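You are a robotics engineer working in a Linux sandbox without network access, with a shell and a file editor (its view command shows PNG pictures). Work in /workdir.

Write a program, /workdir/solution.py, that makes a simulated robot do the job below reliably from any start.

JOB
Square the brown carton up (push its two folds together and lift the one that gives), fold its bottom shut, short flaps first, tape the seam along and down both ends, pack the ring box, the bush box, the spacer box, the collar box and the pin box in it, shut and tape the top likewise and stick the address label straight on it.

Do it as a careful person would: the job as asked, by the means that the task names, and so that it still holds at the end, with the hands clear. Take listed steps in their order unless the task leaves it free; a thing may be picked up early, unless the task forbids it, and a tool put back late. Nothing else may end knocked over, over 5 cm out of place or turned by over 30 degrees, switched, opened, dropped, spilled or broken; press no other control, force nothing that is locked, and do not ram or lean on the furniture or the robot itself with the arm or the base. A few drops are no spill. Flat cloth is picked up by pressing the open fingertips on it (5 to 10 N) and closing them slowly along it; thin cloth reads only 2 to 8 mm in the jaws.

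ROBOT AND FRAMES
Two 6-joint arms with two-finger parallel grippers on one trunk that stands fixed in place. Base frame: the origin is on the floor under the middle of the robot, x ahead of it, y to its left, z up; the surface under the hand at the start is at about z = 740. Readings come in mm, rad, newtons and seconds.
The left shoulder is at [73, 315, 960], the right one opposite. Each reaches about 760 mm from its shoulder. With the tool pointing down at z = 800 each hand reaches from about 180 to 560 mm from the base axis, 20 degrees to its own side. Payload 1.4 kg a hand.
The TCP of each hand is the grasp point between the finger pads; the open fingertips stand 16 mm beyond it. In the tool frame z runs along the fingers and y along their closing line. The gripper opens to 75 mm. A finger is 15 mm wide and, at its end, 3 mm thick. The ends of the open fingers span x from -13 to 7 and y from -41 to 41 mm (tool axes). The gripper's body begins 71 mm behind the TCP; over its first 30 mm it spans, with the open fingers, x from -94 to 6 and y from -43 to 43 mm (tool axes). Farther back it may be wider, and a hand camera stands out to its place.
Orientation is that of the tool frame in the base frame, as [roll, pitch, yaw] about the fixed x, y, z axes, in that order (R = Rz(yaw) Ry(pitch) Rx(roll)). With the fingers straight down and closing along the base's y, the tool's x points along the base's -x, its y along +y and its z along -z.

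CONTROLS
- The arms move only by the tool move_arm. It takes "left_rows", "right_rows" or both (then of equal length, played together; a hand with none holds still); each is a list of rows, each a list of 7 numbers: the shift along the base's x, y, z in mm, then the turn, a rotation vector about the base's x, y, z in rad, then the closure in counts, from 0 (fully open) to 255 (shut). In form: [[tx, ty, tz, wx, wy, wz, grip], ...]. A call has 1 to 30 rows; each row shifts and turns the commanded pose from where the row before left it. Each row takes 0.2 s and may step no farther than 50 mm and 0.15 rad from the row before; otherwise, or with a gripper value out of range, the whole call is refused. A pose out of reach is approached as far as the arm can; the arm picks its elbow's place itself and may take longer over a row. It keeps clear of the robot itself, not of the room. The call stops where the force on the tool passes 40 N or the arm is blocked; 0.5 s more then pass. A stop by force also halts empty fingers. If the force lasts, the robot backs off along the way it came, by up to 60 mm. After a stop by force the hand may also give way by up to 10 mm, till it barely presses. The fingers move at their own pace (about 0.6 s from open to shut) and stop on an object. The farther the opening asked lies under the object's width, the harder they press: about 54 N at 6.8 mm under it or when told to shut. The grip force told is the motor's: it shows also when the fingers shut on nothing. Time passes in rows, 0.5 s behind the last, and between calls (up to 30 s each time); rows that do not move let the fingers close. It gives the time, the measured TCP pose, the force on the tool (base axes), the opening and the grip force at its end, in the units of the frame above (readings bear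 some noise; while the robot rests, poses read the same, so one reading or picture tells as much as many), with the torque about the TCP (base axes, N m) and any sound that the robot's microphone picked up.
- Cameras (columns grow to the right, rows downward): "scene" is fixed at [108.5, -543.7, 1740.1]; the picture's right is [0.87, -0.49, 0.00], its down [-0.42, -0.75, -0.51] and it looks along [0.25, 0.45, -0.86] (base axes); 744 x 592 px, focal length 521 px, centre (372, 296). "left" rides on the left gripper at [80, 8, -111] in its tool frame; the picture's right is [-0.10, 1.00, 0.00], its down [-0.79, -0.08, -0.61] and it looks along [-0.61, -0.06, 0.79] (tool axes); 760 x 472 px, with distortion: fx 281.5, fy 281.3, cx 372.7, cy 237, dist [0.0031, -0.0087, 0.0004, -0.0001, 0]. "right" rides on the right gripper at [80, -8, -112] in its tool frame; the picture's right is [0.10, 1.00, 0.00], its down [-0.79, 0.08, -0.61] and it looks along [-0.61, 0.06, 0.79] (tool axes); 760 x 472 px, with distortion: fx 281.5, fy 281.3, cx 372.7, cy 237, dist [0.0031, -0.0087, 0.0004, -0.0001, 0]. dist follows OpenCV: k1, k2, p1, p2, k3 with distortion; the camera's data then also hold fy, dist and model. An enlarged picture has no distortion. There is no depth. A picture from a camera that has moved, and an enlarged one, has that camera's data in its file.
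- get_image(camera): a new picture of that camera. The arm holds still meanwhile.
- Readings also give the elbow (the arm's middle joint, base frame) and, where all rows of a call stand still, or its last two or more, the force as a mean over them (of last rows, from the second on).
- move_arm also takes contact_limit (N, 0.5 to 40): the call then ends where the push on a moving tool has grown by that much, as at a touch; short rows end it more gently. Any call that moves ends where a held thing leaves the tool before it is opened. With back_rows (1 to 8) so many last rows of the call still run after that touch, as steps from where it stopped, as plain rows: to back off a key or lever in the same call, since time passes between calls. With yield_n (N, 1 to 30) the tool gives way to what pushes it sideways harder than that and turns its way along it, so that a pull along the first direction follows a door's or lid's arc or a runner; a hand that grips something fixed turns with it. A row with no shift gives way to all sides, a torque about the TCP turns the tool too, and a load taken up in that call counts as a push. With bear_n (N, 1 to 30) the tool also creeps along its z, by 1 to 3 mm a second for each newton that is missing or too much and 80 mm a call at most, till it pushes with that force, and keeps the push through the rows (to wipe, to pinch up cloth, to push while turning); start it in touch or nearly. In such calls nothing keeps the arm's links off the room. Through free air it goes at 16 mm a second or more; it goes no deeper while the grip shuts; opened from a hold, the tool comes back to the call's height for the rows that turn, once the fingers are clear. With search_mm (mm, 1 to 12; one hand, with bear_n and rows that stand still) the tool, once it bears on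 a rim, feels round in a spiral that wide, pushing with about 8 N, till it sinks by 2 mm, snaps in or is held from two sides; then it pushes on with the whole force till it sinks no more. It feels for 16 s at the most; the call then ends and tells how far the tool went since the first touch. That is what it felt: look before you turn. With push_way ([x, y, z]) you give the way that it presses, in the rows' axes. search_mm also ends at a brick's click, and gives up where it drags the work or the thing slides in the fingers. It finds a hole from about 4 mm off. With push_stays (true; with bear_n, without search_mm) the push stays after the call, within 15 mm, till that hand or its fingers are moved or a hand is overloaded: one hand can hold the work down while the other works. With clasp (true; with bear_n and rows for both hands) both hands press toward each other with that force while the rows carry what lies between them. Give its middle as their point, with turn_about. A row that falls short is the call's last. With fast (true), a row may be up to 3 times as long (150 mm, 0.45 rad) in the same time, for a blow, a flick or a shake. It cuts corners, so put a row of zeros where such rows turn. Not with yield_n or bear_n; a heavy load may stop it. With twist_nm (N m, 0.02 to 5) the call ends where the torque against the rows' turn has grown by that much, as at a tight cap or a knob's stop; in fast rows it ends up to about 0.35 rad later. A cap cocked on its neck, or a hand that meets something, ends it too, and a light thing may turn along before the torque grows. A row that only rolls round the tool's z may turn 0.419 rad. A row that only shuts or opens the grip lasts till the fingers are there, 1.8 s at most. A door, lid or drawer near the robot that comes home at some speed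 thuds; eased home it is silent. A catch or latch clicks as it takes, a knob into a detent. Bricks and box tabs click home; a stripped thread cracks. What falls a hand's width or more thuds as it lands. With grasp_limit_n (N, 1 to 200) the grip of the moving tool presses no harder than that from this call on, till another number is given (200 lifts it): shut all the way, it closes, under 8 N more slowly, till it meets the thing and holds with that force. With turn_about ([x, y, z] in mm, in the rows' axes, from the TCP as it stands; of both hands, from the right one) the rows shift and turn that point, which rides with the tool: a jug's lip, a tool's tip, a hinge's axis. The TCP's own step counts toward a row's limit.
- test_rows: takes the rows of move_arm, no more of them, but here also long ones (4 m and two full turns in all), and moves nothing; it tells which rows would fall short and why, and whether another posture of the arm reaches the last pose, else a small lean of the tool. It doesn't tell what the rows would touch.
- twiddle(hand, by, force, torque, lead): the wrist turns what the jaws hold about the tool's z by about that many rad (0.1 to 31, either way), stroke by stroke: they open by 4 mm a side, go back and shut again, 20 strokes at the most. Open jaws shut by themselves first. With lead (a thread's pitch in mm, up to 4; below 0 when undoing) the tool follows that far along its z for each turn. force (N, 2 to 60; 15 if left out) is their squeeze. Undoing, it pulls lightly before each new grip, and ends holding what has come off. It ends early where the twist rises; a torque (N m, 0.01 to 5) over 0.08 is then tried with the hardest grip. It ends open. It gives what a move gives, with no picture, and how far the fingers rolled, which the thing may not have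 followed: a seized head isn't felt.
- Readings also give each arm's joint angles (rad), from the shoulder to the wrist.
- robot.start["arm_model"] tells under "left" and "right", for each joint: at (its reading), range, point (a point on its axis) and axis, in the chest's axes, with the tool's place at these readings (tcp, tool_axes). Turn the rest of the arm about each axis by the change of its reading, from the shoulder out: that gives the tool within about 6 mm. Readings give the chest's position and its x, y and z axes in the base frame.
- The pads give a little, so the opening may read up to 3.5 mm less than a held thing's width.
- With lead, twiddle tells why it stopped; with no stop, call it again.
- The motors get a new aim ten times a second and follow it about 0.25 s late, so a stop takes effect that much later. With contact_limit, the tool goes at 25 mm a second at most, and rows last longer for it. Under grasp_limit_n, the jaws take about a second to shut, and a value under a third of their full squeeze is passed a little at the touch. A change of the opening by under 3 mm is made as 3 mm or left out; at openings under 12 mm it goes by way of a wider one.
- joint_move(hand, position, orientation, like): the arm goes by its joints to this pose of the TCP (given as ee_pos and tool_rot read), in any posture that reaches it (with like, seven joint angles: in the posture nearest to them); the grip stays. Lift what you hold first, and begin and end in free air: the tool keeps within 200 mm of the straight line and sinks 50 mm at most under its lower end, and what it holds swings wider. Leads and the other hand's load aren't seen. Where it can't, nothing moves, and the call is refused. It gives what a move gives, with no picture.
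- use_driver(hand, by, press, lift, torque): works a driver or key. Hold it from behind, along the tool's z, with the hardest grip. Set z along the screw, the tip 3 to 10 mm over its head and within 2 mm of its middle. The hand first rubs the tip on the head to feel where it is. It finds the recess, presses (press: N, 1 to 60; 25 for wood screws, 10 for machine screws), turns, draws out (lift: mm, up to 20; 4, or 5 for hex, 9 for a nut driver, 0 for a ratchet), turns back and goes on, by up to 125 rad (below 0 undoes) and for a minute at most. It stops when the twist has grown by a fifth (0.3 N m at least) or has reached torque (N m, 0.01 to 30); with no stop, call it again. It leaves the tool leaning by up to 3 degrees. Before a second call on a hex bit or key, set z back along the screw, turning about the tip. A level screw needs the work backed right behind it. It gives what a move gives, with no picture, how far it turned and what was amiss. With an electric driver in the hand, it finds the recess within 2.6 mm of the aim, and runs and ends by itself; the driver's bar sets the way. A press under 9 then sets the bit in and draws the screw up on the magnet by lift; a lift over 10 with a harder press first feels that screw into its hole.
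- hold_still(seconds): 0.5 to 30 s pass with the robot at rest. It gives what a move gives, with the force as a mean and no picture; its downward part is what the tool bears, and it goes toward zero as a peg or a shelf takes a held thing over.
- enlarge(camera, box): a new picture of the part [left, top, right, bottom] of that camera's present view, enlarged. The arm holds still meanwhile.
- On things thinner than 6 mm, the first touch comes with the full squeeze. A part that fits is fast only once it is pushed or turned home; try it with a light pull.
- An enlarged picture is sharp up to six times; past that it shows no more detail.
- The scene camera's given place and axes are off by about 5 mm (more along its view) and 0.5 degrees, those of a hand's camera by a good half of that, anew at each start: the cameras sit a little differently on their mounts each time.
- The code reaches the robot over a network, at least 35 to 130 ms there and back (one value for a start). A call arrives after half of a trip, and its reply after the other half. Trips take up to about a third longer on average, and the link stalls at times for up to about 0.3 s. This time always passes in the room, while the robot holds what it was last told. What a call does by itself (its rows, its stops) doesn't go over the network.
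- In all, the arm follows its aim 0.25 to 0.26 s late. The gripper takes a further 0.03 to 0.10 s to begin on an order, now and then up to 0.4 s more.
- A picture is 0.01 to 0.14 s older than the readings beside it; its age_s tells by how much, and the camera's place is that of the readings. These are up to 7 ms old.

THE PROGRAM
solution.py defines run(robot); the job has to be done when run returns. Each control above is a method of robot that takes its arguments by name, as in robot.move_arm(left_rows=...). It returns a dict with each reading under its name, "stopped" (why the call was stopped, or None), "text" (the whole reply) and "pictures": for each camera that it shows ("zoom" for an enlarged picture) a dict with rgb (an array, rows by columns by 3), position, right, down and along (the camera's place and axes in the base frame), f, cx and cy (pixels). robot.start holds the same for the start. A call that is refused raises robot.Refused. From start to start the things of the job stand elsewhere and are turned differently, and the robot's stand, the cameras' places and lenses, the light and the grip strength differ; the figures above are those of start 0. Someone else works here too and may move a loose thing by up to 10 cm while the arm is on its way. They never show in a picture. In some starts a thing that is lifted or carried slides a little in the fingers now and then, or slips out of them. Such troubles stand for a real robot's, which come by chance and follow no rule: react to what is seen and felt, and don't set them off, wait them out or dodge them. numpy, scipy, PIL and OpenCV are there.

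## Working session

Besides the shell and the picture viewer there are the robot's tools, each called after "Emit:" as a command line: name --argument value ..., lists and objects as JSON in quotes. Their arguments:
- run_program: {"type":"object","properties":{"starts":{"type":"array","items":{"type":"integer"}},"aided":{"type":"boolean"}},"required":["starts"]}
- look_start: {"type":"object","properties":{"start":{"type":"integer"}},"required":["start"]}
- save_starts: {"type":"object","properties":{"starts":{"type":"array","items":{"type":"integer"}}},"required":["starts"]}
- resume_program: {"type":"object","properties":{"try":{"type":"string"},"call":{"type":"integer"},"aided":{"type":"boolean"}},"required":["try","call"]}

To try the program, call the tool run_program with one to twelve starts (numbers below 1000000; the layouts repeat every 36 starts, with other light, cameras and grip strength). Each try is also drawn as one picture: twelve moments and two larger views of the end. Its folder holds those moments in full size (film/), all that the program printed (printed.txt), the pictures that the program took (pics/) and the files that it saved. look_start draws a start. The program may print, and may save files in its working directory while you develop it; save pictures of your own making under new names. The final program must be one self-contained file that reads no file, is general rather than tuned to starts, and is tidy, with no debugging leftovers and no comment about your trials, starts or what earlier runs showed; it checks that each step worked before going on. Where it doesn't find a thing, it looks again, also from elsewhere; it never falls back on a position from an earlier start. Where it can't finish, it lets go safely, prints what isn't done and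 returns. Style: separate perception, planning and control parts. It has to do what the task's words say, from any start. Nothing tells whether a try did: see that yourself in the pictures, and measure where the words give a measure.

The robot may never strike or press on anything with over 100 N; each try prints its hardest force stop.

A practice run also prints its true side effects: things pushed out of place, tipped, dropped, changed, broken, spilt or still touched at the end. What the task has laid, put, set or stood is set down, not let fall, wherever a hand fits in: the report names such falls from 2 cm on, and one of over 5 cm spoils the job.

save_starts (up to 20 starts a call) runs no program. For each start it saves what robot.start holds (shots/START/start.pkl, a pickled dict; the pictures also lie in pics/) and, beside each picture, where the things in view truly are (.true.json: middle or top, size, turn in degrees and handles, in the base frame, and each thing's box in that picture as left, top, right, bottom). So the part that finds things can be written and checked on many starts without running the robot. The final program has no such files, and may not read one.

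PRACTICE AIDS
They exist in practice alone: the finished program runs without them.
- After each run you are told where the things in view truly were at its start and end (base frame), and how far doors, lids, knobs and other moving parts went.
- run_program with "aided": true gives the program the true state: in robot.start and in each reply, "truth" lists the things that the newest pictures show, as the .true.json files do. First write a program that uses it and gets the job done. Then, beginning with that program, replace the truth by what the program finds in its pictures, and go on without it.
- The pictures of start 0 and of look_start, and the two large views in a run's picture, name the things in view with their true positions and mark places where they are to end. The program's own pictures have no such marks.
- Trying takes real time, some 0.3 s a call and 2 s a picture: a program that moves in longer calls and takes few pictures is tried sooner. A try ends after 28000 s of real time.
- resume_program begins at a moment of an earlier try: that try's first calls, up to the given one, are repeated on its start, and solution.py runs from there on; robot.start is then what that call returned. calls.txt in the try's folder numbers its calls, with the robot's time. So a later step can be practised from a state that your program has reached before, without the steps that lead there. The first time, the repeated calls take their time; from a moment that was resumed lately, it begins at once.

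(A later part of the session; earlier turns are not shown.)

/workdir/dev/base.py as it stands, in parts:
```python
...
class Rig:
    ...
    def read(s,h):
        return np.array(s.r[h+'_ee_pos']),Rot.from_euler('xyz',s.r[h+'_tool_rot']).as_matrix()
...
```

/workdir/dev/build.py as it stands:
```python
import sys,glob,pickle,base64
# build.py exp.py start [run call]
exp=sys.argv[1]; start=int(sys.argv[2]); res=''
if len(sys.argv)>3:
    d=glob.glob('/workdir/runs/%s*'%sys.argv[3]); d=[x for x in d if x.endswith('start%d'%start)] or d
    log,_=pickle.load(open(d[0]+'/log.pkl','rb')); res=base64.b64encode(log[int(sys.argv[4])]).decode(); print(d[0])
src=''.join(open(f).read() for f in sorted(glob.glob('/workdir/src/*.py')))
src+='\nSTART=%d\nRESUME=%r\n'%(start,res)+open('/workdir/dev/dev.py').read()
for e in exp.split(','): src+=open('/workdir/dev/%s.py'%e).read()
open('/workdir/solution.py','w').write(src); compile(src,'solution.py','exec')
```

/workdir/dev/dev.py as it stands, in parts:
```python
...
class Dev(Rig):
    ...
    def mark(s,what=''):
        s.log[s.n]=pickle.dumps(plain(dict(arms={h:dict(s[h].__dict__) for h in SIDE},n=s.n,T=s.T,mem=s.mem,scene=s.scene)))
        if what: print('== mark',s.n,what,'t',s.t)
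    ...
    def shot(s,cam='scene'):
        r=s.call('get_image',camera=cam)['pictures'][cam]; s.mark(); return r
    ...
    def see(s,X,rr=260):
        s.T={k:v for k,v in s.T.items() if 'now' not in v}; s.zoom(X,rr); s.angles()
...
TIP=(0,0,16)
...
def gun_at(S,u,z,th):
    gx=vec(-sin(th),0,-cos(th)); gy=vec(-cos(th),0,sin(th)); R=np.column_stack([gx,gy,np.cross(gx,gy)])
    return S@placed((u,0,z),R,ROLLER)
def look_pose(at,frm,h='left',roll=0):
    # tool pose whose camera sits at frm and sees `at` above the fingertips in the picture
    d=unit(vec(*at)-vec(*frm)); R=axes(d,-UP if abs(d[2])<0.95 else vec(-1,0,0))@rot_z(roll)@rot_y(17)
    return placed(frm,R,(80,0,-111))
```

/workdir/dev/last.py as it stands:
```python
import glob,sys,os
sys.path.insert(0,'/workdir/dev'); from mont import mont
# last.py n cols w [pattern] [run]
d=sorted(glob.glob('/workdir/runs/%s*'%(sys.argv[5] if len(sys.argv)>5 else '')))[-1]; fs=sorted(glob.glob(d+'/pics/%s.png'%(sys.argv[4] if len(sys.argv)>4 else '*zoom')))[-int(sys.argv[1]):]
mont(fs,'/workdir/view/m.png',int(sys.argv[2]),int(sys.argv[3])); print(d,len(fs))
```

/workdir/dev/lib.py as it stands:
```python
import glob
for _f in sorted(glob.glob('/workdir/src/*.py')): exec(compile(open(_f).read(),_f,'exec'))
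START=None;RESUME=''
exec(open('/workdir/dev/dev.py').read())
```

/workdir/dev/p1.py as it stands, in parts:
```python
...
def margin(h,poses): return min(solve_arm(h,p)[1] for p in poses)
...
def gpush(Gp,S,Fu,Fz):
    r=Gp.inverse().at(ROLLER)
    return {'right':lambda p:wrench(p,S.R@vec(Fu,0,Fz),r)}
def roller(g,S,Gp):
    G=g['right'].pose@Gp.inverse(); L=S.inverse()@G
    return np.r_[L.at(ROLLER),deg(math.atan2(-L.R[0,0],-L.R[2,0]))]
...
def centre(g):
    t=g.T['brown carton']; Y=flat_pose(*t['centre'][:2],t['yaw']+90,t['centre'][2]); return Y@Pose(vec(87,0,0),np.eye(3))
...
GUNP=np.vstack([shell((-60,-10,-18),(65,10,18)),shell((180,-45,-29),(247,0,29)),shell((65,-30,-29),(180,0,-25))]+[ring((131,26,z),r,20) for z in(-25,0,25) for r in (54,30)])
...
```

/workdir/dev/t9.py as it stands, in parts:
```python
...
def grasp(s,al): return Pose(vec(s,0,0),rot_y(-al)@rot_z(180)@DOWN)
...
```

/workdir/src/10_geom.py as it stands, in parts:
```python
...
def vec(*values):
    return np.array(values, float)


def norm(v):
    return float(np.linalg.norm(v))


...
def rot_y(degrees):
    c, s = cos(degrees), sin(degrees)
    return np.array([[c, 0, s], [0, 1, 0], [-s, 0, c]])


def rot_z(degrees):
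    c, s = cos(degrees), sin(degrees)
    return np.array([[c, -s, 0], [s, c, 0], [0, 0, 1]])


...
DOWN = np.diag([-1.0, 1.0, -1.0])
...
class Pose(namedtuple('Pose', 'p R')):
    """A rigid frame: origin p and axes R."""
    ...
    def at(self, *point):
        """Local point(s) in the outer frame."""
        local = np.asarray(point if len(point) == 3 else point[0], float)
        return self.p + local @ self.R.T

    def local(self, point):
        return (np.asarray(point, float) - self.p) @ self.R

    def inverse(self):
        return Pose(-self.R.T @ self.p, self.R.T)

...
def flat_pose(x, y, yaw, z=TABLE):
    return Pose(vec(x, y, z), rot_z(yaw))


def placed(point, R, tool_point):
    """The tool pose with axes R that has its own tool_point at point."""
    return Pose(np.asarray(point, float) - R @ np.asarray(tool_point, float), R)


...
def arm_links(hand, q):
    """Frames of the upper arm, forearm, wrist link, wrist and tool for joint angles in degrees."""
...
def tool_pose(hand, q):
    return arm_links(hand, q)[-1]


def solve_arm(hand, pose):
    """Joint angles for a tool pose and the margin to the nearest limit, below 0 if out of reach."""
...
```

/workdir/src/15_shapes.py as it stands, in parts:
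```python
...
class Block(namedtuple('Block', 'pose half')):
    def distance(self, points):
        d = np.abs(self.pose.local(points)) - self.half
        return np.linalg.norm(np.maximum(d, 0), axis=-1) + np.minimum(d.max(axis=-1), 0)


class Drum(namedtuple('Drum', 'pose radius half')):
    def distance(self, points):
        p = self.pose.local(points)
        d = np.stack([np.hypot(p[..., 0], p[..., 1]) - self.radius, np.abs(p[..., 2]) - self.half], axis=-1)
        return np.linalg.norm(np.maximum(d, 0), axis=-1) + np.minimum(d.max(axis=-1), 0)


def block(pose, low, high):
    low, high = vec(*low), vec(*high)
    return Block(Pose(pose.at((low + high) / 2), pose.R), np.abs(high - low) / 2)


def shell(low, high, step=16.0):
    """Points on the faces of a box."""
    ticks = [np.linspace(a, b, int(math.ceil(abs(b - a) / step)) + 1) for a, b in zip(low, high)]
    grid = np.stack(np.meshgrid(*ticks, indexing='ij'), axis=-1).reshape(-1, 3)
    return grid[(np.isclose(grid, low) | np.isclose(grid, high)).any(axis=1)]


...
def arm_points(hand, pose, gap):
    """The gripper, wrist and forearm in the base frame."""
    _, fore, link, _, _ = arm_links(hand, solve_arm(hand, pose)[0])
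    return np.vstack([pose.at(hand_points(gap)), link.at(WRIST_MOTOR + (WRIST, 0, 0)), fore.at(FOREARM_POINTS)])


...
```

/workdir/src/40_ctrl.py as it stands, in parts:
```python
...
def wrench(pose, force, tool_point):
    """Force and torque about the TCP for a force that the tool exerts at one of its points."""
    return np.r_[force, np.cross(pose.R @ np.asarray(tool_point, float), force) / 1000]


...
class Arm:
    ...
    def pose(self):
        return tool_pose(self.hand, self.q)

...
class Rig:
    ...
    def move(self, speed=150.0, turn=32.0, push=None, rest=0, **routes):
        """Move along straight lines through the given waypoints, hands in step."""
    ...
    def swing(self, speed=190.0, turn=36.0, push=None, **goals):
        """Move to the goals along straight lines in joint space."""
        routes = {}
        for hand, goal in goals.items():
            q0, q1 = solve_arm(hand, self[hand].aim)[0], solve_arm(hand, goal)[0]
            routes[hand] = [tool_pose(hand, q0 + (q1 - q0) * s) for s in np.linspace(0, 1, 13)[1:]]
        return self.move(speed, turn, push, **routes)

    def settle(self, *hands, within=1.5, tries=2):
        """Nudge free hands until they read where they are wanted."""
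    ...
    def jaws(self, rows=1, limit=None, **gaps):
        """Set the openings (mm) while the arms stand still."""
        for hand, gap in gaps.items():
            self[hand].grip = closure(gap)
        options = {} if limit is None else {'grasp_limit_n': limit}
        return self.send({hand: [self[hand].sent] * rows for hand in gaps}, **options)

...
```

Emit:
resume_program --try "036_start6" --call 211 --aided true

```text
start 6: the program ran to its end; ended at 317 s after 20 calls; force stops 0; side effects: order gun is still touched; picture: runs/041_start6/film.png
truly, at the start (base frame, mm): brown carton middle [502.0, 14.0, 742.0], turned -88.0 degrees; ring box middle [533.0, 234.0, 760.0], turned -174.0 degrees; brown carton inside top [457.0, 13.0, 828.0], turned -88.0 degrees; bush box middle [364.0, 417.0, 757.0], turned -82.0 degrees; spacer box middle [357.0, 302.0, 755.0], turned 174.0 degrees; collar box middle [513.0, 358.0, 756.0], turned 44.0 degrees; pin box middle [321.0, -524.0, 754.0], turned 103.0 degrees; address label middle [632.0, 310.0, 815.0], turned -103.0 degrees; red tape gun middle [484.0, -373.0, 769.0], turned -3.0 degrees; brown carton right bottom flap middle [417.0, -193.0, 745.0], turned to -0.0 degrees (shut 90.0, open 0.0); brown carton back bottom flap middle [412.0, -158.0, 752.0], turned to 0.0 degrees (shut 90.0, open 0.0); delivery note pad middle [530.0, 470.0, 746.0], turned -93.0 degrees; twine spool middle [610.0, -570.0, 785.0], turned -90.0 degrees; brown carton back wall middle [506.0, -156.0, 752.0], turned to 178.0 degrees (shut 90.0, open 0.0); brown carton right top flap middle [597.0, -188.0, 745.0], turned to -0.0 degrees (shut 90.0, open 0.0)
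truly, at the end (base frame, mm): brown carton middle [411.0, -86.0, 876.0], turned -68.0 degrees; ring box middle [533.0, 234.0, 760.0], turned -174.0 degrees; brown carton inside top [491.0, -54.0, 921.0], turned -68.0 degrees; bush box middle [364.0, 417.0, 757.0], turned -82.0 degrees; spacer box middle [357.0, 302.0, 755.0], turned 174.0 degrees; collar box middle [513.0, 358.0, 756.0], turned 44.0 degrees; pin box middle [321.0, -524.0, 754.0], turned 103.0 degrees; address label middle [632.0, 310.0, 815.0], turned -103.0 degrees; red tape gun middle [423.0, 152.0, 1033.0], turned -83.0 degrees; brown carton left wall middle [447.0, 57.0, 876.0], turned to 88.0 degrees (shut 90.0, open 0.0); brown carton left bottom flap middle [462.0, 16.0, 921.0], turned to 93.2 degrees (shut 90.0, open 0.0); label feeder middle [657.0, 305.0, 777.0], turned -103.0 degrees; brown carton left top flap middle [448.0, 56.0, 787.0], turned to 1.2 degrees (shut 90.0, open 0.0); brown carton back bottom flap middle [534.0, -43.0, 927.0], turned to 90.3 degrees (shut 90.0, open 0.0); brown carton front bottom flap middle [451.0, -70.0, 927.0], turned to 90.3 degrees (shut 90.0, open 0.0); delivery note pad middle [530.0, 470.0, 746.0], turned -93.0 degrees
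truly, parts that move: brown carton right bottom flap turns from 90 (shut) to 0 (open) degrees: -0 at the start, -0 to -0 on the way, -0 at the end; brown carton back bottom flap turns from 90 (shut) to 0 (open) degrees: 0 at the start, 0 to 90.3 on the way, 90.3 at the end; brown carton back wall turns from 90 (shut) to 0 (open) degrees: 178 at the start, 92 to 178 on the way, 92 at the end; brown carton right top flap turns from 90 (shut) to 0 (open) degrees: -0 at the start, -0 to -0 on the way, -0 at the end; brown carton left wall turns from 90 (shut) to 0 (open) degrees: 88 at the start, 88 to 88 on the way, 88 at the end; brown carton left bottom flap turns from 90 (shut) to 0 (open) degrees: 93.3 at the start, 93.2 to 93.3 on the way, 93.2 at the end; brown carton left top flap turns from 90 (shut) to 0 (open) degrees: 1.2 at the start, 1.2 to 1.2 on the way, 1.2 at the end; brown carton front bottom flap turns from 90 (shut) to 0 (open) degrees: 90.3 at the start, 90.3 to 90.3 on the way, 90.3 at the end
 hand out of reach, approached as far as the arm can: row 1 (row 1: the arm would meet the other arm; short by 7.0 mm and 0.017 rad)
  !! stopped 222 stopped in row 1 (left hand): the arm was blocked (arm near the other arm); the commanded pose is now the measured one
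222 3 (135, -45, 60) [154.4  -0.4 -61.7  59.1] [ 187.7 -186.9  183.5]
  !! 223 left hand out of reach, approached as far as the arm can: row 2 (row 2: the arm would meet the other arm; short by 19.0 mm and 0.07 rad)
223 4 (135, -45, 60) [134.7   3.4 -58.1  62.1] [ 193.6 -170.8  148.4]
  !! 224 left hand out of reach, approached as far as the arm can: row 1 (row 1: the arm would meet the other arm; short by 23.0 mm and 0.07 rad)
224 5 (135, -45, 60) [123.9   5.9 -50.5  64.1] [ 196.2 -166.4  141. ]
  !! 225 left hand out of reach, approached as far as the arm can: row 1 (row 1: the arm would meet the other arm; short by 11.0 mm and 0.035 rad)
225 6 (135, -45, 60) [111.7   7.3 -43.3  66.3] [ 199.  -162.6  127.6]
   #226 bb=90 fb=90 lb=93 lt=1 bw=92 lw=88 [399.0, -52.0, 876.0] [240.0, 101.0, 4.0] -68.0 90
== mark 226 stuck t 312.1
  !! 227 left hand out of reach, approached as far as the arm can: row 3 (row 3: the arm would meet the other arm; short by 15.0 mm and 0.052 rad)
227 6 (135.0, -45, 50) [67.6 13.3  4.3 69.7] [ 216.7 -129.7   62.5]
  !! 228 left hand out of reach, approached as far as the arm can: row 2 (row 2: the arm would meet the other arm; short by 11.0 mm and 0.035 rad)
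  !! 228 right hand out of reach, approached as far as the arm can: row 2 (row 2: the arm would meet the other arm; short by 13.0 mm and 0.035 rad)
228 6 (135.0, -45, 42) [58.4 16.6 23.3 69.1] [ 224.5 -114.6   35.6]
  !! 229 left hand out of reach, approached as far as the arm can: row 1 (row 1: the arm would meet the other arm; short by 10.0 mm and 0.035 rad)
  !! 229 right hand out of reach, approached as far as the arm can: row 1 (row 1: the arm would meet the other arm; short by 11.0 mm and 0.017 rad)
  !! stopped 229 stopped in row 1 (left hand): the arm was blocked (arm near the other arm); the commanded pose is now the measured one
229 6 (137.25, -45, 36) [62.9 16.5 16.3 67.6] [ 225.5 -114.6   35.5]
  !! stopped 230 stopped in row 5 (left hand): the arm was blocked (arm near the other arm); the commanded pose is now the measured one
230 6 (139.95, -45, 30) [46.4 23.6  8.2 69.7] [232.6 -98.1  10.1]
   #231 bb=90 fb=90 lb=93 lt=1 lw=88 [411.0, -86.0, 876.0] [240.0, 101.0, 4.0] -68.0 90
== mark 231 cut t 316.5
```

```bash
cd /workdir; python3 dev/last.py 3 3 600
```

```text
/workdir/runs/041_start6 3
```

View /workdir/view/m.png

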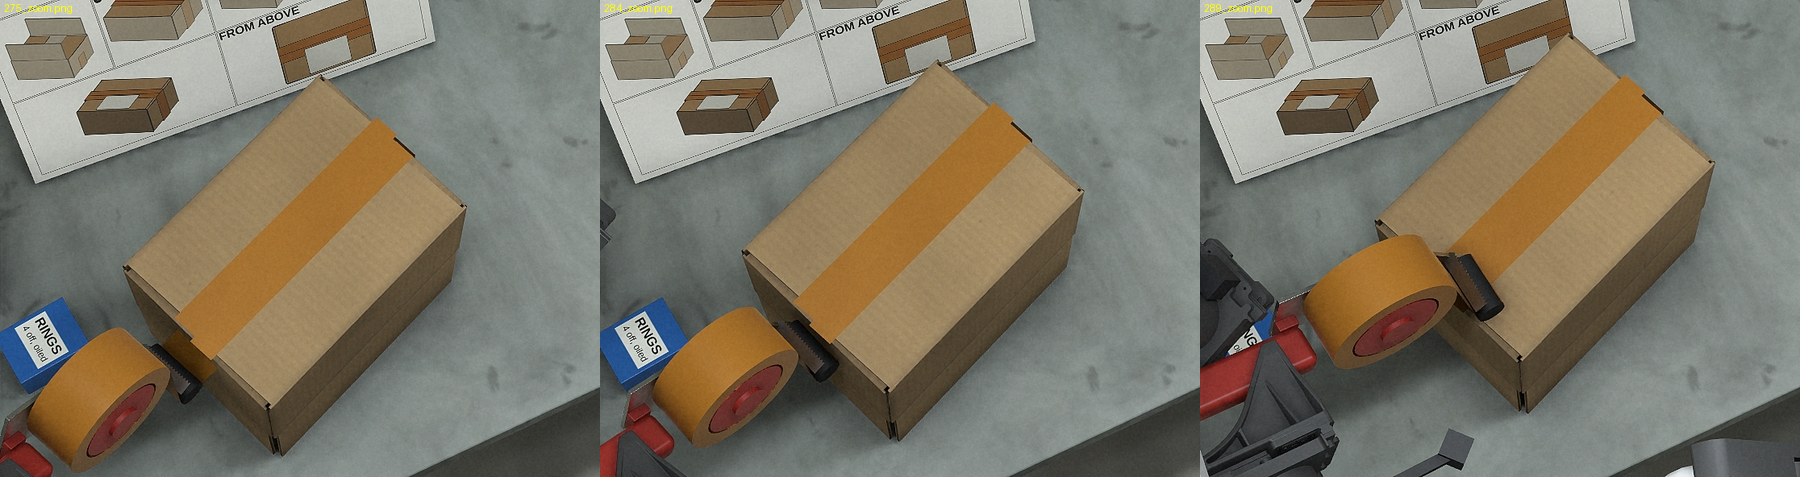

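```bash
cd /workdir; head -22 runs/041_start6/printed.txt | cut -c1-260
```

```text
[ 364.8  727.6 1155.7] 177.26577969253847
[ 582.7  249.8 1155.7] 121.882671445845
  !! 214 left hand out of reach, approached as far as the arm can: row 16 (row 16: the arm would meet the other arm; short by 12.0 mm and 0.017 rad)
[ 424.5   12.1 1145.5] 90.63688177797226
  !! 215 left hand out of reach, approached as far as the arm can: row 1 (row 1: the arm would meet the other arm; short by 23.0 mm and 0.052 rad)
(array([  32.5,   56. ,   25.4,   82. ,   65.9, -108.9]), 1.7728796980223553) 108.09006214106104
  !! 216 left hand out of reach, approached as far as the arm can: row 1 (row 1: the arm would meet the other arm; short by 23.0 mm and 0.087 rad)
  !! 217 left hand out of reach, approached as far as the arm can: row 1 (row 1: the arm would meet the other arm; short by 26.0 mm and 0.087 rad)
  !! 217 right hand out of reach, approached as far as the arm can: row 1 (row 1: the arm would meet the other arm; short by 8.0 mm and 0.017 rad)
217 0 (150, -45, 60) [149.6  -3.2 -48.1  61.4] [ 183.  -204.8  214.1]
   #218 bb=90 fb=90 lb=93 lt=1 bw=92 lw=88 [392.0, -31.0, 876.0] [240.0, 101.0, 4.0] -68.0 90
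== mark 218 backed t 305.7
  !! 219 left hand out of reach, approached as far as the arm can: row 1 (row 1: the arm would meet the other arm; short by 26.0 mm and 0.087 rad)
  !! 219 right hand out of reach, approached as far as the arm can: row 1 (row 1: the arm would meet the other arm; short by 7.0 mm and 0.017 rad)
  !! stopped 219 stopped in row 1 (left hand): the arm was blocked (arm near the other arm); the commanded pose is now the measured one
219 0 (135, -45, 60) [152.5  -2.3 -53.5  60.2] [ 184.6 -203.6  212.1]
  !! 220 right hand out of reach, approached as far as the arm can: row 1 (row 1: the arm would meet the other arm; short by 7.0 mm and 0.017 rad)
220 1 (135, -45, 60) [152.   -1.7 -56.3  60.1] [ 185.5 -192.1  189. ]
  !! 221 left hand out of reach, approached as far as the arm can: row 1 (row 1: the arm would meet the other arm; short by 24.0 mm and 0.087 rad)
  !! 221 right hand out of reach, approached as far as the arm can: row 1 (row 1: the arm would meet the other arm; short by 7.0 mm and 0.017 rad)
221 2 (135, -45, 60) [151.5  -1.2 -55.8  60.1] [ 187.8 -186.6  183.2]
  !! 222 left hand out of reach, approached as far as the arm can: row 1 (row 1: the arm would meet the other arm; short by 23.0 mm and 0.07 rad)
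```

View /workdir/runs/041_start6/film.png

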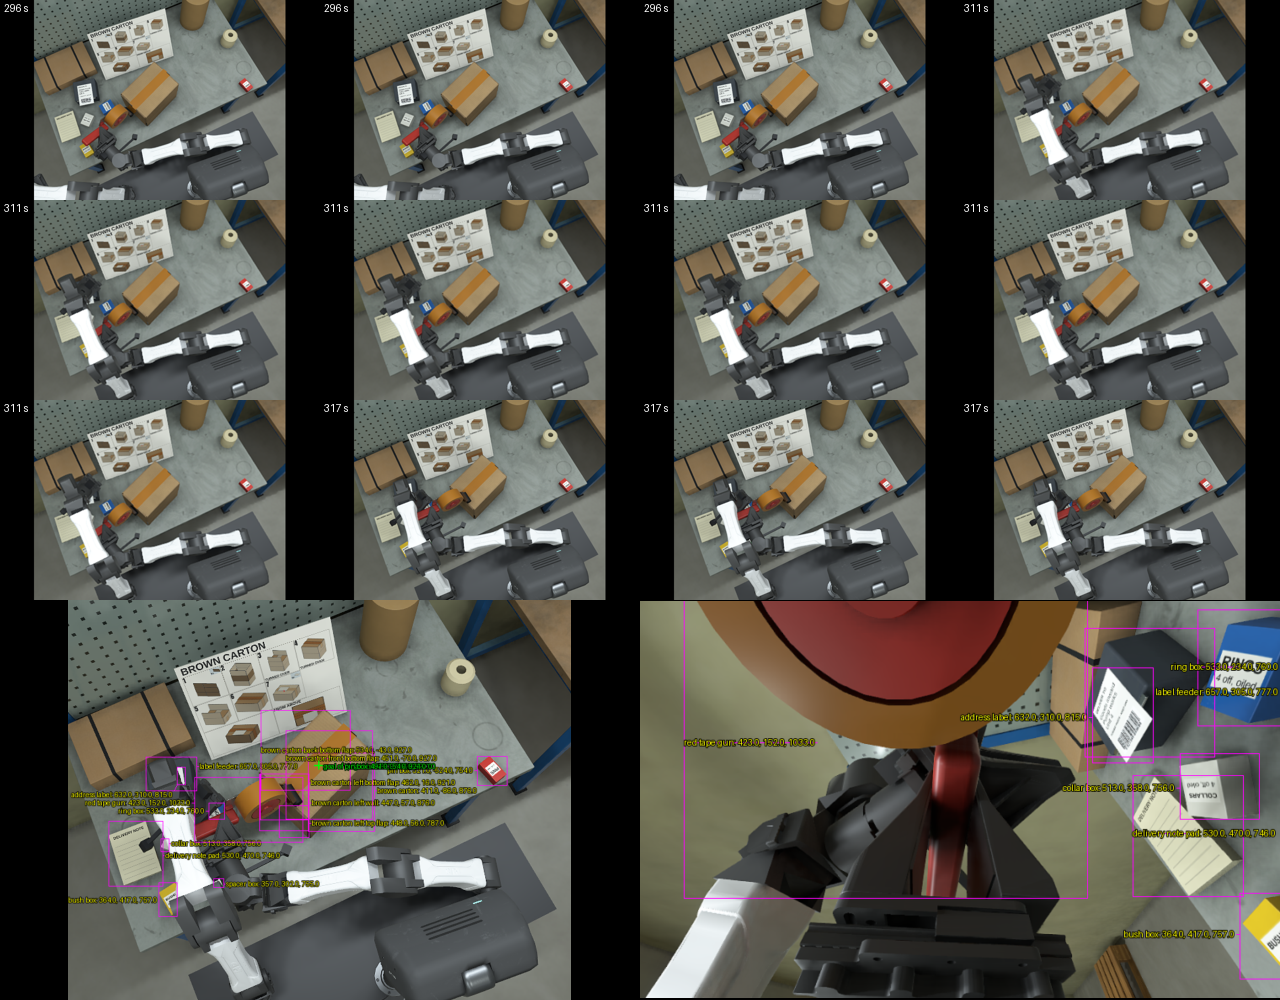

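```bash
cd /workdir; cat > dev/t14.py <<'E'
exec(open('/workdir/dev/lib.py').read()); exec(open('/workdir/dev/p1.py').read())
UPPER=shell((-32,-34,-30),(32,34,295),32.0)
def whole(h,P,gap):
    up=arm_links(h,solve_arm(h,P)[0])[0]; return np.vstack([arm_points(h,P,gap),up.at(UPPER)])
def gr(s,t): return Pose(vec(s,0,0),rot_y(-t)@rot_z(180)@DOWN)
S=flat_pose(472,1,112,931); PR=gun_at(S,150,-45,60)@grasp(45,1)
for j in (-20,-10,-5,0): print(j,cKDTree(whole('right',PR,20)).query(whole('left',tool_pose('left',vec(j,20,60,45,60,-60)),20))[0].min())
rng=np.random.default_rng(int(sys.argv[1])); top=int(sys.argv[1])
lo=vec(-110,-78,-150,0,-180,380,-200,80,-35,46); hi=vec(110,78,60,80,180,500,80,135,10,110)
def score(v):
    u,w,az,t,roll,x,y,yaw,tilt,th=np.clip(v,lo,hi)
    S=flat_pose(x,y,yaw,top); Gp=gr(50,tilt); G=gun_at(S,136,-45,th); PR=G@Gp
    P=placed(S.at(u,w,0),rot_z(az)@rot_y(-t)@DOWN@rot_z(roll),TIP); m=min(solve_arm('left',P)[1],solve_arm('right',PR)[1],margin('right',[gun_at(S,-136,-50,-10)@Gp,gun_at(S,0,12,0)@Gp]))
    if m<3: return -100+m
    box=block(S,(-124,-89,-190),(124,89,0))
    A=whole('left',P,0); d=min(cKDTree(whole('right',PR,20)).query(A)[0].min(),cKDTree(G.at(GUNP)).query(A)[0].min()*2)
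    far=np.linalg.norm(A-P.at(TIP),axis=1)>40
    return min(d,box.distance(A[far]).min()*5)
for k in range(5):
    C=[rng.uniform(lo,hi) for _ in range(3000)]; s=[score(c) for c in C]; b=C[int(np.argmax(s))]; sb=max(s)
    for i in range(1500):
        c=np.clip(b+rng.normal(size=10)*(hi-lo)*.08*rng.random(),lo,hi); sc=score(c)
        if sc>sb: b,sb=c,sc
    print(top,'clear %.0f'%sb,b,flush=True)
E
timeout 550 python3 dev/t14.py 931 > /tmp/a.txt & timeout 550 python3 dev/t14.py 849 > /tmp/b.txt; wait; cat /tmp/a.txt /tmp/b.txt
```

```text
-20 13.535533241275159
-10 12.92612740712422
-5 9.855674723998469
0 9.573980544601154
931 clear 102 [  27.9   10.   -25.6   37.4  -71.2  432.9 -152.8  120.8   -3.4   96.4]
931 clear 138 [  25.8   19.2    5.1   33.9  -54.3  460.6 -120.    86.4   -5.8  109.8]
931 clear 124 [  34.3  -18.8  -10.9   48.4   -4.6  499.9 -110.1   98.4    5.9  110. ]
931 clear 127 [ 36.4  -6.9 -63.1  32.4  62.3 472.5 -97.4  91.8 -17.4 110. ]
931 clear 134 [ 60.9 -70.7  13.4  21.4 -53.7 499.2 -72.4 132.3 -23.2 110. ]
-20 13.535533241275159
-10 12.92612740712422
-5 9.855674723998469
0 9.573980544601154
849 clear 135 [  0.8  56.5 -35.1  34.5 -56.7 500.  -96.5 121.9   6.8 110. ]
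849 clear 130 [  61.1  -59.1   46.     0.  -177.9  499.6   -5.1  135.   -16.6  109.4]
849 clear 118 [ 48.3   4.1 -67.9   0.5 -76.1 393.6 -75.8 123.2  -7.  110. ]
849 clear 148 [  35.4  -60.5  -10.    35.8  -24.1  456.4 -106.7   93.8   -5.2  110. ]
849 clear 140 [  42.    55.4   49.4    3.9  -16.2  432.3 -134.3   94.3    4.4  109.9]
```

```bash
cd /workdir; cat > dev/t14.py <<'E'
exec(open('/workdir/dev/lib.py').read()); exec(open('/workdir/dev/p1.py').read())
UPPER=shell((-32,-34,-30),(32,34,295),32.0)
def whole(h,P,gap):
    up=arm_links(h,solve_arm(h,P)[0])[0]; return np.vstack([arm_points(h,P,gap),up.at(UPPER)])
rng=np.random.default_rng(1); top=int(sys.argv[1]); Gp=grasp(45,1)
lo=vec(-90,-60,-150,0,-180); hi=vec(90,60,60,70,180)
for x,y,yaw in ((450,-40,110),(450,-80,100),(450,-80,110),(450,-80,120),(410,-80,105),(450,-120,100),(490,-80,110)):
  out=[]
  for th in ((75,90,105) if top>900 else (60,75,90)):
    S=flat_pose(x,y,yaw,top); G=gun_at(S,136,-45,th); PR=G@Gp; t1=cKDTree(whole('right',PR,20)); t2=cKDTree(G.at(GUNP)); box=block(S,(-124,-89,-190),(124,89,0))
    def score(v):
        u,w,az,t,roll=v
        P=placed(S.at(u,w,0),rot_z(az)@rot_y(-t)@DOWN@rot_z(roll),TIP); m=solve_arm('left',P)[1]
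        if m<10: return -100+m
        A=whole('left',P,0); d=min(t1.query(A)[0].min(),t2.query(A)[0].min()*2)
        far=np.linalg.norm(A-P.at(TIP),axis=1)>40
        return min(d,box.distance(A[far]).min()*5)
    C=[rng.uniform(lo,hi) for _ in range(400)]; s=[score(c) for c in C]; b=C[int(np.argmax(s))]; sb=max(s)
    for i in range(300):
        c=np.clip(b+rng.normal(size=5)*(hi-lo)*.1*rng.random(),lo,hi); sc=score(c)
        if sc>sb: b,sb=c,sc
    out.append('th%d m%d c%d %s'%(th,solve_arm('right',PR)[1],sb,b.astype(int)))
  print(top,x,y,yaw,' | '.join(out),flush=True)
E
timeout 550 python3 dev/t14.py 931 > /tmp/a.txt & timeout 550 python3 dev/t14.py 849 > /tmp/b.txt; wait; cat /tmp/a.txt /tmp/b.txt
```

```text
931 450 -40 110 th75 m29 c33 [ 76  45 -27  53 -25] | th90 m27 c24 [ 65  60 -32  61 -47] | th105 m12 c33 [  90  -59  -55   44 -102]
931 450 -80 100 th75 m25 c52 [ 88  60   6  32 -46] | th90 m19 c67 [ 67  11 -27  50 -43] | th105 m12 c77 [ 54  54 -85  44  65]
931 450 -80 110 th75 m30 c33 [ 26  43 -52  65   1] | th90 m27 c42 [ 84  53 -38  54 -45] | th105 m12 c48 [ 89  35 -72  46 -65]
931 450 -80 120 th75 m29 c49 [ 51 -54 -80  66   4] | th90 m22 c48 [ 84  60 -54  44  97] | th105 m12 c56 [ 76  48 -27  43  90]
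931 410 -80 105 th75 m23 c14 [ 87  32 -16  40  82] | th90 m22 c20 [ 86   6 -39  52 -53] | th105 m12 c25 [ 52 -11 -47  26 -66]
931 450 -120 100 th75 m26 c56 [ 52  55 -46  40 -51] | th90 m25 c67 [ 82  51 -60  26  92] | th105 m12 c84 [ 71   4 -13  52 -26]
931 490 -80 110 th75 m35 c56 [ 61  48 -31  47 -37] | th90 m27 c61 [ 80  32 -56  38  91] | th105 m12 c77 [ 69  42 -40  46 -67]
849 450 -40 110 th60 m31 c30 [ 87  58 -45  19 108] | th75 m29 c28 [ 90  34 -18  48 -18] | th90 m22 c39 [ 58 -40 -69  38 -76]
849 450 -80 100 th60 m26 c40 [ 60  23 -45  15 106] | th75 m25 c63 [ 39  43 -50  42 -50] | th90 m10 c80 [ 68  -2 -15  44 -46]
849 450 -80 110 th60 m30 c41 [ 27  59 -45  47 -51] | th75 m28 c43 [ 68  44 -30  46 -30] | th90 m27 c52 [ 53 -16 -54  46 -80]
849 450 -80 120 th60 m20 c52 [  3 -30 -60  45 -89] | th75 m16 c54 [  51  -47 -100   67    2] | th90 m13 c60 [ 59  55 -34  33 101]
849 410 -80 105 th60 m25 c27 [ 39  32 -41  49 -33] | th75 m23 c25 [ 59  25 -39  50 -49] | th90 m22 c30 [  38   45 -114   21 -155]
849 450 -120 100 th60 m27 c43 [ 35 -20 -60  36  85] | th75 m26 c62 [ 46 -29 -32  49 -39] | th90 m25 c87 [ 65  -3 -26  40 -44]
849 490 -80 110 th60 m32 c47 [ 32  21 -55  33  97] | th75 m31 c64 [ 68  45 -26  39 -35] | th90 m27 c78 [ 56 -16 -81  45  39]
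```

```bash
cd /workdir; cat >> dev/p1.py <<'E'
UPPER=shell((-32,-34,-30),(32,34,295),32.0)
def whole(h,P,gap):
    up=arm_links(h,solve_arm(h,P)[0])[0]; return np.vstack([arm_points(h,P,gap),up.at(UPPER)])
def apart(PL,PR,Gp,gap=20):
    A=whole('left',PL,gap); return int(cKDTree(whole('right',PR,20)).query(A)[0].min()),int(cKDTree((PR@Gp.inverse()).at(GUNP)).query(A)[0].min())
def back(S,z): return placed(S.at(55,30,z),rot_z(-33)@rot_y(-46)@DOWN@rot_z(-42),TIP)
E
cat > dev/t15.py <<'E'
exec(open('/workdir/dev/lib.py').read()); exec(open('/workdir/dev/p1.py').read())
Gp=grasp(45,1)
for x,y,yaw in ((503,-75,113),(465,-85,102),(440,-100,100)):
  for top,th in ((931,88),(849,80)):
    S=flat_pose(x,y,yaw,top); PR=gun_at(S,150,-45,th)@Gp; P=back(S,50); q1=solve_arm('left',P)[0]
    print(x,y,top,solve_arm('right',PR),q1,apart(back(S,0),PR,Gp),apart(back(S,0),gun_at(S,136,-45,30)@Gp,Gp))
    for via in ((-45,20,65,45,85,40),(-45,30,50,45,85,40)):
        v0=vec(*via); v=v0.copy(); v[0]=q1[0]-5
        print('  ',via,[apart(tool_pose('left',a+(b-a)*s),PR,Gp) for a,b in((v0,v),(v,q1)) for s in np.linspace(0.2,1,5)], tool_pose('left',v).p)
E
python3 dev/t15.py
```

```text
503 -75 931 (array([ 74.7,  63.2,  77.5, -50.7, 141.7, -88. ]), np.float64(29.97201001743653)) [38.3 18.3 91.8 24.  93.8 45.7] (43, 42) (2, 2)
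   (-45, 20, 65, 45, 85, 40) [(65, 188), (47, 166), (43, 113), (49, 112), (46, 151), (46, 135), (46, 121), (46, 107), (46, 93), (46, 81)] [ 461.9  -15.5 1110.9]
   (-45, 30, 50, 45, 85, 40) [(64, 176), (41, 179), (29, 128), (33, 125), (31, 169), (35, 160), (38, 145), (40, 124), (43, 101), (46, 81)] [ 502.5  -42.3 1126.6]
503 -75 849 (array([ 74.1,  69.9,  77.3, -57.2, 141.1, -80. ]), np.float64(30.76191838501819)) [ 38.3  23.  104.7   6.4  93.8  45.7] (59, 42) (2, 2)
   (-45, 20, 65, 45, 85, 40) [(76, 204), (67, 209), (66, 181), (71, 178), (70, 203), (69, 177), (68, 148), (67, 118), (65, 90), (64, 67)] [ 461.9  -15.5 1110.9]
   (-45, 30, 50, 45, 85, 40) [(75, 198), (60, 202), (55, 191), (61, 187), (60, 201), (61, 193), (62, 169), (62, 135), (63, 99), (64, 67)] [ 502.5  -42.3 1126.6]
465 -85 931 (array([ 73.6,  74.4,  53.7, -38.1, 151.6, -88. ]), 20.65018035861226) [41.2 13.6 97.9 22.8 95.9 47.7] (58, 49) (3, 1)
   (-45, 20, 65, 45, 85, 40) [(59, 183), (53, 158), (54, 111), (58, 118), (53, 162), (55, 147), (57, 132), (59, 116), (60, 102), (62, 85)] [ 445.4  -35.5 1110.9]
   (-45, 30, 50, 45, 85, 40) [(48, 206), (38, 177), (36, 120), (40, 130), (36, 188), (43, 175), (49, 155), (53, 133), (57, 110), (62, 85)] [ 484.7  -64.2 1126.6]
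465 -85 849 (array([ 73.3,  80.1,  54.3, -44.4, 151.3, -80. ]), 21.310652563119373) [ 41.2  18.7 110.8   4.9  95.9  47.7] (59, 47) (3, 1)
   (-45, 20, 65, 45, 85, 40) [(76, 225), (72, 219), (74, 180), (77, 181), (72, 215), (72, 185), (73, 155), (73, 125), (73, 99), (70, 74)] [ 445.4  -35.5 1110.9]
   (-45, 30, 50, 45, 85, 40) [(68, 236), (63, 234), (64, 186), (67, 191), (63, 233), (65, 210), (67, 178), (69, 143), (71, 107), (70, 74)] [ 484.7  -64.2 1126.6]
440 -100 931 (array([ 74.7,  71.5,  59.7, -41.3, 154.7, -88. ]), np.float64(23.303460145913476)) [45.1 12.  99.8 22.9 98.7 50.5] (50, 49) (3, 1)
   (-45, 20, 65, 45, 85, 40) [(47, 187), (42, 162), (44, 110), (45, 119), (42, 168), (44, 153), (47, 137), (49, 120), (51, 106), (54, 86)] [ 421.7  -60.9 1110.9]
   (-45, 30, 50, 45, 85, 40) [(40, 205), (30, 184), (30, 124), (30, 134), (30, 194), (35, 182), (39, 161), (44, 137), (49, 114), (54, 86)] [ 458.9  -92.2 1126.6]
440 -100 849 (array([ 74.4,  77.3,  60.3, -47.7, 154.4, -80. ]), np.float64(23.652126958031204)) [ 45.1  17.2 112.7   4.8  98.7  50.5] (43, 48) (3, 1)
   (-45, 20, 65, 45, 85, 40) [(64, 229), (62, 222), (65, 179), (66, 182), (62, 220), (63, 190), (63, 160), (63, 129), (63, 102), (63, 74)] [ 421.7  -60.9 1110.9]
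   (-45, 30, 50, 45, 85, 40) [(57, 225), (53, 230), (55, 188), (55, 193), (52, 232), (55, 216), (57, 184), (60, 147), (62, 111), (63, 74)] [ 458.9  -92.2 1126.6]
```

```bash
cd /workdir; cat > dev/e36.py <<'E'
@guarded
def run(g):
    g.say=False
    S=flat_pose(472,1,112,931); Gp=grasp(45,1)
    g.move(40,right=gun_at(S,45,-45,60)@Gp); g.see(S.p,200); C=centre(g); S=flat_pose(C.p[0],C.p[1],C.yaw+90,931); g.mem['S']=S; print(S.p,S.yaw)
    g.move(60,right=[gun_at(S,150,-45,60)@Gp,gun_at(S,150,-45,88)@Gp]); g.settle('right')
    g.jaws(left=20); q1=solve_arm('left',back(S,50))[0]
    for q in ((-45,18,68,45,85,40),(q1[0]-5,18,68,45,85,40)):
        P=tool_pose('left',vec(*q)); print(P.p,apart(P,g['right'].pose,Gp)); g.swing(left=P)
    g.swing(left=back(S,30)); g.settle('left')
    def go(v,F,*pts,rest=1):
        g.move(v,push={**gpush(Gp,S,-F,0),'left':lambda p:wrench(p,S.R@vec(F*.5,0,-12),TIP)},rest=rest,left=back(S,-2),right=[gun_at(S,*p)@Gp for p in pts]); r=roller(g,S,Gp)
        print(g.n,F,pts[-1],r,S.local(g['left'].pose.at(TIP)))
        return 'rip' in g.text or 'snap' in g.text or g.stopped
    go(30,0,(150,-45,88)); g.see(S.p,200); g.mark('backed')
    for F in (0,1,2,3,4,5,6,8):
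        if go(30,F,(135,-45,88)): break
    g.see(S.p,200); g.mark('stuck')
E
python3 dev/build.py p1,e36 6 036 211
```

```text
/workdir/runs/036_start6
```

Emit:
resume_program --try "036_start6" --call 211 --aided true

```text
start 6: the program ran to its end; ended at 326 s after 19 calls; force stops 0; side effects: order carton front bottom is still touched; order gun is still touched; picture: runs/042_start6/film.png
truly, at the start (base frame, mm): brown carton middle [502.0, 14.0, 742.0], turned -88.0 degrees; ring box middle [533.0, 234.0, 760.0], turned -174.0 degrees; brown carton inside top [457.0, 13.0, 828.0], turned -88.0 degrees; bush box middle [364.0, 417.0, 757.0], turned -82.0 degrees; spacer box middle [357.0, 302.0, 755.0], turned 174.0 degrees; collar box middle [513.0, 358.0, 756.0], turned 44.0 degrees; pin box middle [321.0, -524.0, 754.0], turned 103.0 degrees; address label middle [632.0, 310.0, 815.0], turned -103.0 degrees; red tape gun middle [484.0, -373.0, 769.0], turned -3.0 degrees; brown carton right bottom flap middle [417.0, -193.0, 745.0], turned to -0.0 degrees (shut 90.0, open 0.0); brown carton back bottom flap middle [412.0, -158.0, 752.0], turned to 0.0 degrees (shut 90.0, open 0.0); delivery note pad middle [530.0, 470.0, 746.0], turned -93.0 degrees; twine spool middle [610.0, -570.0, 785.0], turned -90.0 degrees; brown carton back wall middle [506.0, -156.0, 752.0], turned to 178.0 degrees (shut 90.0, open 0.0); brown carton right top flap middle [597.0, -188.0, 745.0], turned to -0.0 degrees (shut 90.0, open 0.0)
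truly, at the end (base frame, mm): brown carton middle [426.0, -106.0, 876.0], turned -66.0 degrees; ring box middle [533.0, 234.0, 760.0], turned -174.0 degrees; brown carton inside top [505.0, -70.0, 921.0], turned -66.0 degrees; bush box middle [364.0, 417.0, 757.0], turned -82.0 degrees; spacer box middle [357.0, 302.0, 755.0], turned 174.0 degrees; collar box middle [513.0, 358.0, 756.0], turned 44.0 degrees; pin box middle [321.0, -524.0, 754.0], turned 103.0 degrees; address label middle [632.0, 310.0, 815.0], turned -103.0 degrees; brown carton left bottom flap middle [473.0, -1.0, 921.0], turned to 93.3 degrees (shut 90.0, open 0.0); brown carton front bottom flap middle [466.0, -88.0, 927.0], turned to 90.4 degrees (shut 90.0, open 0.0); red tape gun middle [393.0, 180.0, 939.0], turned -66.0 degrees; brown carton left wall middle [457.0, 39.0, 876.0], turned to 88.0 degrees (shut 90.0, open 0.0); brown carton back bottom flap middle [547.0, -57.0, 927.0], turned to 90.2 degrees (shut 90.0, open 0.0); brown carton right bottom flap middle [540.0, -144.0, 921.0], turned to 92.9 degrees (shut 90.0, open 0.0); brown carton back wall middle [587.0, -39.0, 876.0], turned to 92.0 degrees (shut 90.0, open 0.0); brown carton left top flap middle [457.0, 38.0, 786.0], turned to 1.2 degrees (shut 90.0, open 0.0)
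truly, parts that move: brown carton right bottom flap turns from 90 (shut) to 0 (open) degrees: -0 at the start, -0 to 92.9 on the way, 92.9 at the end; brown carton back bottom flap turns from 90 (shut) to 0 (open) degrees: 0 at the start, 0 to 90.3 on the way, 90.2 at the end; brown carton back wall turns from 90 (shut) to 0 (open) degrees: 178 at the start, 92 to 178 on the way, 92 at the end; brown carton right top flap turns from 90 (shut) to 0 (open) degrees: -0 at the start, -0 to -0 on the way, -0 at the end; brown carton left wall turns from 90 (shut) to 0 (open) degrees: 88 at the start, 88 to 88 on the way, 88 at the end; brown carton left bottom flap turns from 90 (shut) to 0 (open) degrees: 93.3 at the start, 93.3 to 93.3 on the way, 93.3 at the end; brown carton left top flap turns from 90 (shut) to 0 (open) degrees: 1.2 at the start, 1.2 to 1.2 on the way, 1.2 at the end; brown carton front bottom flap turns from 90 (shut) to 0 (open) degrees: 90.3 at the start, 90.3 to 90.4 on the way, 90.4 at the end
   #213 bb=90 fb=90 lb=93 lt=1 bw=92 lw=88 [423.0, -107.0, 876.0] [240.0, 101.0, 4.0] -66.0 90
[502.5 -71.6 931. ] 114.00000000000001
[ 442.8  622.5 1107. ] (80, 183)
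[ 454.1   -8.6 1107. ] (46, 145)
221 0 (150, -45, 88) [151.5  -0.5 -45.3  87.4] [62.5 30.1 -1.8]
   #222 bb=90 fb=90 lb=93 rb=93 lt=1 bw=92 lw=88 [426.0, -105.0, 876.0] [240.0, 101.0, 4.0] -66.0 90
== mark 222 backed t 317.5
223 0 (135, -45, 88) [137.9  -0.9 -46.8  87.5] [60.9 29.8 -1.5]
224 1 (135, -45, 88) [134.4  -0.8 -47.1  87.7] [61.6 29.1 -1.7]
225 2 (135, -45, 88) [132.6   1.  -45.4  88.2] [61.8 30.3 -2.3]
226 3 (135, -45, 88) [131.5   2.4 -45.8  88.2] [61.9 29.2 -1.7]
227 4 (135, -45, 88) [130.6   2.3 -47.8  87.8] [62.5 28.2 -1.8]
228 5 (135, -45, 88) [130.5   2.4 -47.6  88. ] [62.1 29.1 -1.8]
  !! 229 heard: snap, rip
229 6 (135, -45, 88) [130.1   2.8 -47.6  88. ] [63.  28.1 -2.1]
   #230 bb=90 fb=90 lb=93 rb=93 lt=1 bw=92 lw=88 [426.0, -106.0, 876.0] [240.0, 101.0, 4.0] -66.0 90
== mark 230 stuck t 326.1
```

```bash
cd /workdir; python3 dev/last.py 3 3 600
```

```text
/workdir/runs/042_start6 3
```

View /workdir/view/m.png

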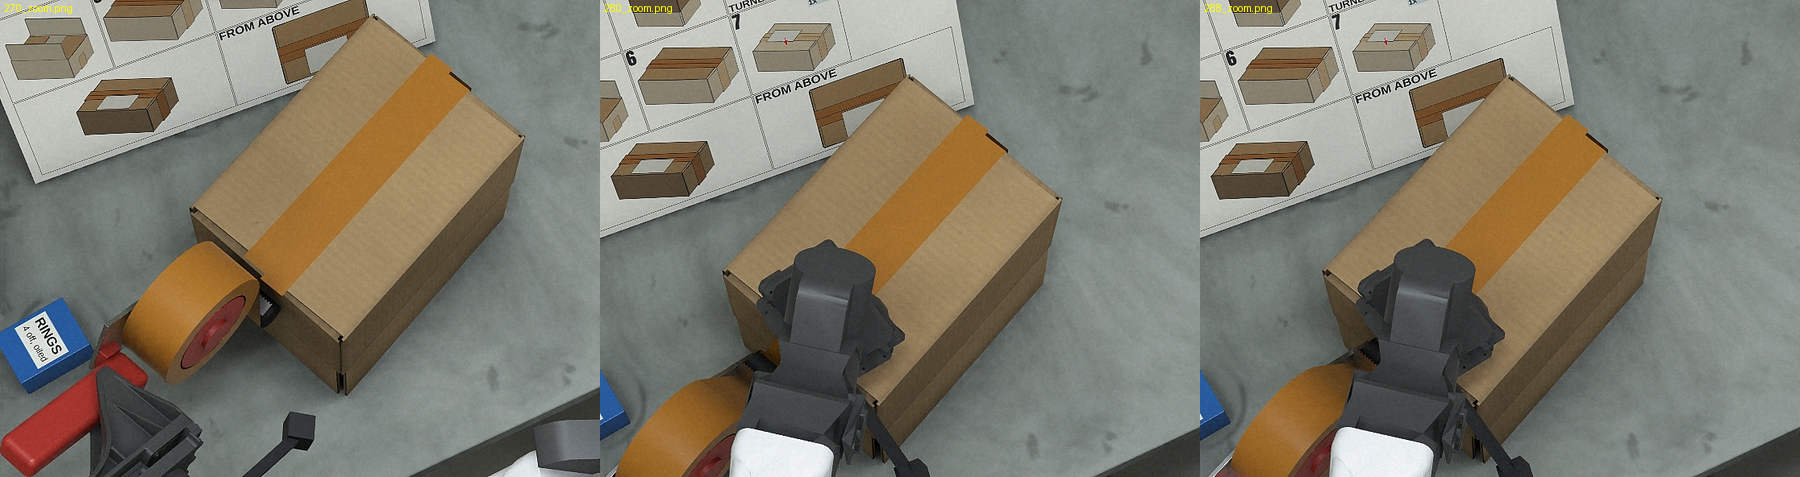

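```bash
cd /workdir; cat >> dev/p1.py <<'E'
def inspect_left(g,S,Gp):
    q1=solve_arm('left',back(S,50))[0]
    g.move(60,left=back(S,50),right=gun_at(S,160,-45,88)@Gp)
    for q in ((q1[0]-5,18,68,45,85,40),(-45,18,68,45,85,40)): g.swing(left=tool_pose('left',vec(*q)))
    g.move(right=[gun_at(S,200,30,70)@Gp,gun_at(S,150,130,30)@Gp,gun_at(S,-100,100,0)@Gp])
    g.swing(left=look_pose(S.at(124,0,-30),S.at(290,0,50))); g.shot('left')
E
cat > dev/e37.py <<'E'
@guarded
def run(g):
    g.say=False
    inspect_left(g,g.mem['S'],grasp(45,1))
E
python3 dev/build.py p1,e37 6 042 230
```

```text
/workdir/runs/042_start6
```

Emit:
resume_program --try "042_start6" --call 230 --aided true

```text
start 6: the program ran to its end; ended at 345 s after 6 calls; force stops 0; side effects: order gun is still touched; picture: runs/043_start6/film.png
truly, at the start (base frame, mm): brown carton middle [502.0, 14.0, 742.0], turned -88.0 degrees; ring box middle [533.0, 234.0, 760.0], turned -174.0 degrees; brown carton inside top [457.0, 13.0, 828.0], turned -88.0 degrees; bush box middle [364.0, 417.0, 757.0], turned -82.0 degrees; spacer box middle [357.0, 302.0, 755.0], turned 174.0 degrees; collar box middle [513.0, 358.0, 756.0], turned 44.0 degrees; pin box middle [321.0, -524.0, 754.0], turned 103.0 degrees; address label middle [632.0, 310.0, 815.0], turned -103.0 degrees; red tape gun middle [484.0, -373.0, 769.0], turned -3.0 degrees; brown carton right bottom flap middle [417.0, -193.0, 745.0], turned to -0.0 degrees (shut 90.0, open 0.0); brown carton back bottom flap middle [412.0, -158.0, 752.0], turned to 0.0 degrees (shut 90.0, open 0.0); delivery note pad middle [530.0, 470.0, 746.0], turned -93.0 degrees; twine spool middle [610.0, -570.0, 785.0], turned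 -90.0 degrees; brown carton back wall middle [506.0, -156.0, 752.0], turned to 178.0 degrees (shut 90.0, open 0.0); brown carton right top flap middle [597.0, -188.0, 745.0], turned to -0.0 degrees (shut 90.0, open 0.0)
truly, at the end (base frame, mm): brown carton middle [422.0, -105.0, 876.0], turned -66.0 degrees; ring box middle [533.0, 234.0, 760.0], turned -174.0 degrees; brown carton inside top [501.0, -70.0, 921.0], turned -66.0 degrees; bush box middle [364.0, 417.0, 757.0], turned -82.0 degrees; spacer box middle [357.0, 302.0, 755.0], turned 174.0 degrees; collar box middle [513.0, 358.0, 756.0], turned 44.0 degrees; pin box middle [321.0, -524.0, 754.0], turned 103.0 degrees; address label middle [632.0, 310.0, 815.0], turned -103.0 degrees; red tape gun middle [560.0, -200.0, 1169.0], turned 130.0 degrees; brown carton left bottom flap middle [469.0, -1.0, 921.0], turned to 93.3 degrees (shut 90.0, open 0.0); brown carton left wall middle [453.0, 39.0, 876.0], turned to 88.0 degrees (shut 90.0, open 0.0); brown carton front bottom flap middle [461.0, -88.0, 927.0], turned to 90.4 degrees (shut 90.0, open 0.0); brown carton back bottom flap middle [543.0, -58.0, 927.0], turned to 90.2 degrees (shut 90.0, open 0.0); brown carton left top flap middle [453.0, 38.0, 787.0], turned to 1.2 degrees (shut 90.0, open 0.0); brown carton back wall middle [583.0, -40.0, 876.0], turned to 92.0 degrees (shut 90.0, open 0.0); brown carton right bottom flap middle [535.0, -144.0, 921.0], turned to 92.9 degrees (shut 90.0, open 0.0)
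truly, parts that move: brown carton right bottom flap turns from 90 (shut) to 0 (open) degrees: -0 at the start, -0 to 92.9 on the way, 92.9 at the end; brown carton back bottom flap turns from 90 (shut) to 0 (open) degrees: 0 at the start, 0 to 90.3 on the way, 90.2 at the end; brown carton back wall turns from 90 (shut) to 0 (open) degrees: 178 at the start, 92 to 178 on the way, 92 at the end; brown carton right top flap turns from 90 (shut) to 0 (open) degrees: -0 at the start, -0 to -0 on the way, -0 at the end; brown carton left wall turns from 90 (shut) to 0 (open) degrees: 88 at the start, 88 to 88 on the way, 88 at the end; brown carton left bottom flap turns from 90 (shut) to 0 (open) degrees: 93.3 at the start, 93.3 to 93.3 on the way, 93.3 at the end; brown carton left top flap turns from 90 (shut) to 0 (open) degrees: 1.2 at the start, 1.2 to 1.2 on the way, 1.2 at the end; brown carton front bottom flap turns from 90 (shut) to 0 (open) degrees: 90.3 at the start, 90.3 to 90.4 on the way, 90.4 at the end
  !! 234 heard: snap
```

```bash
cd /workdir; python3 dev/last.py 1 1 760 '*left'
```

```text
/workdir/runs/043_start6 1
```

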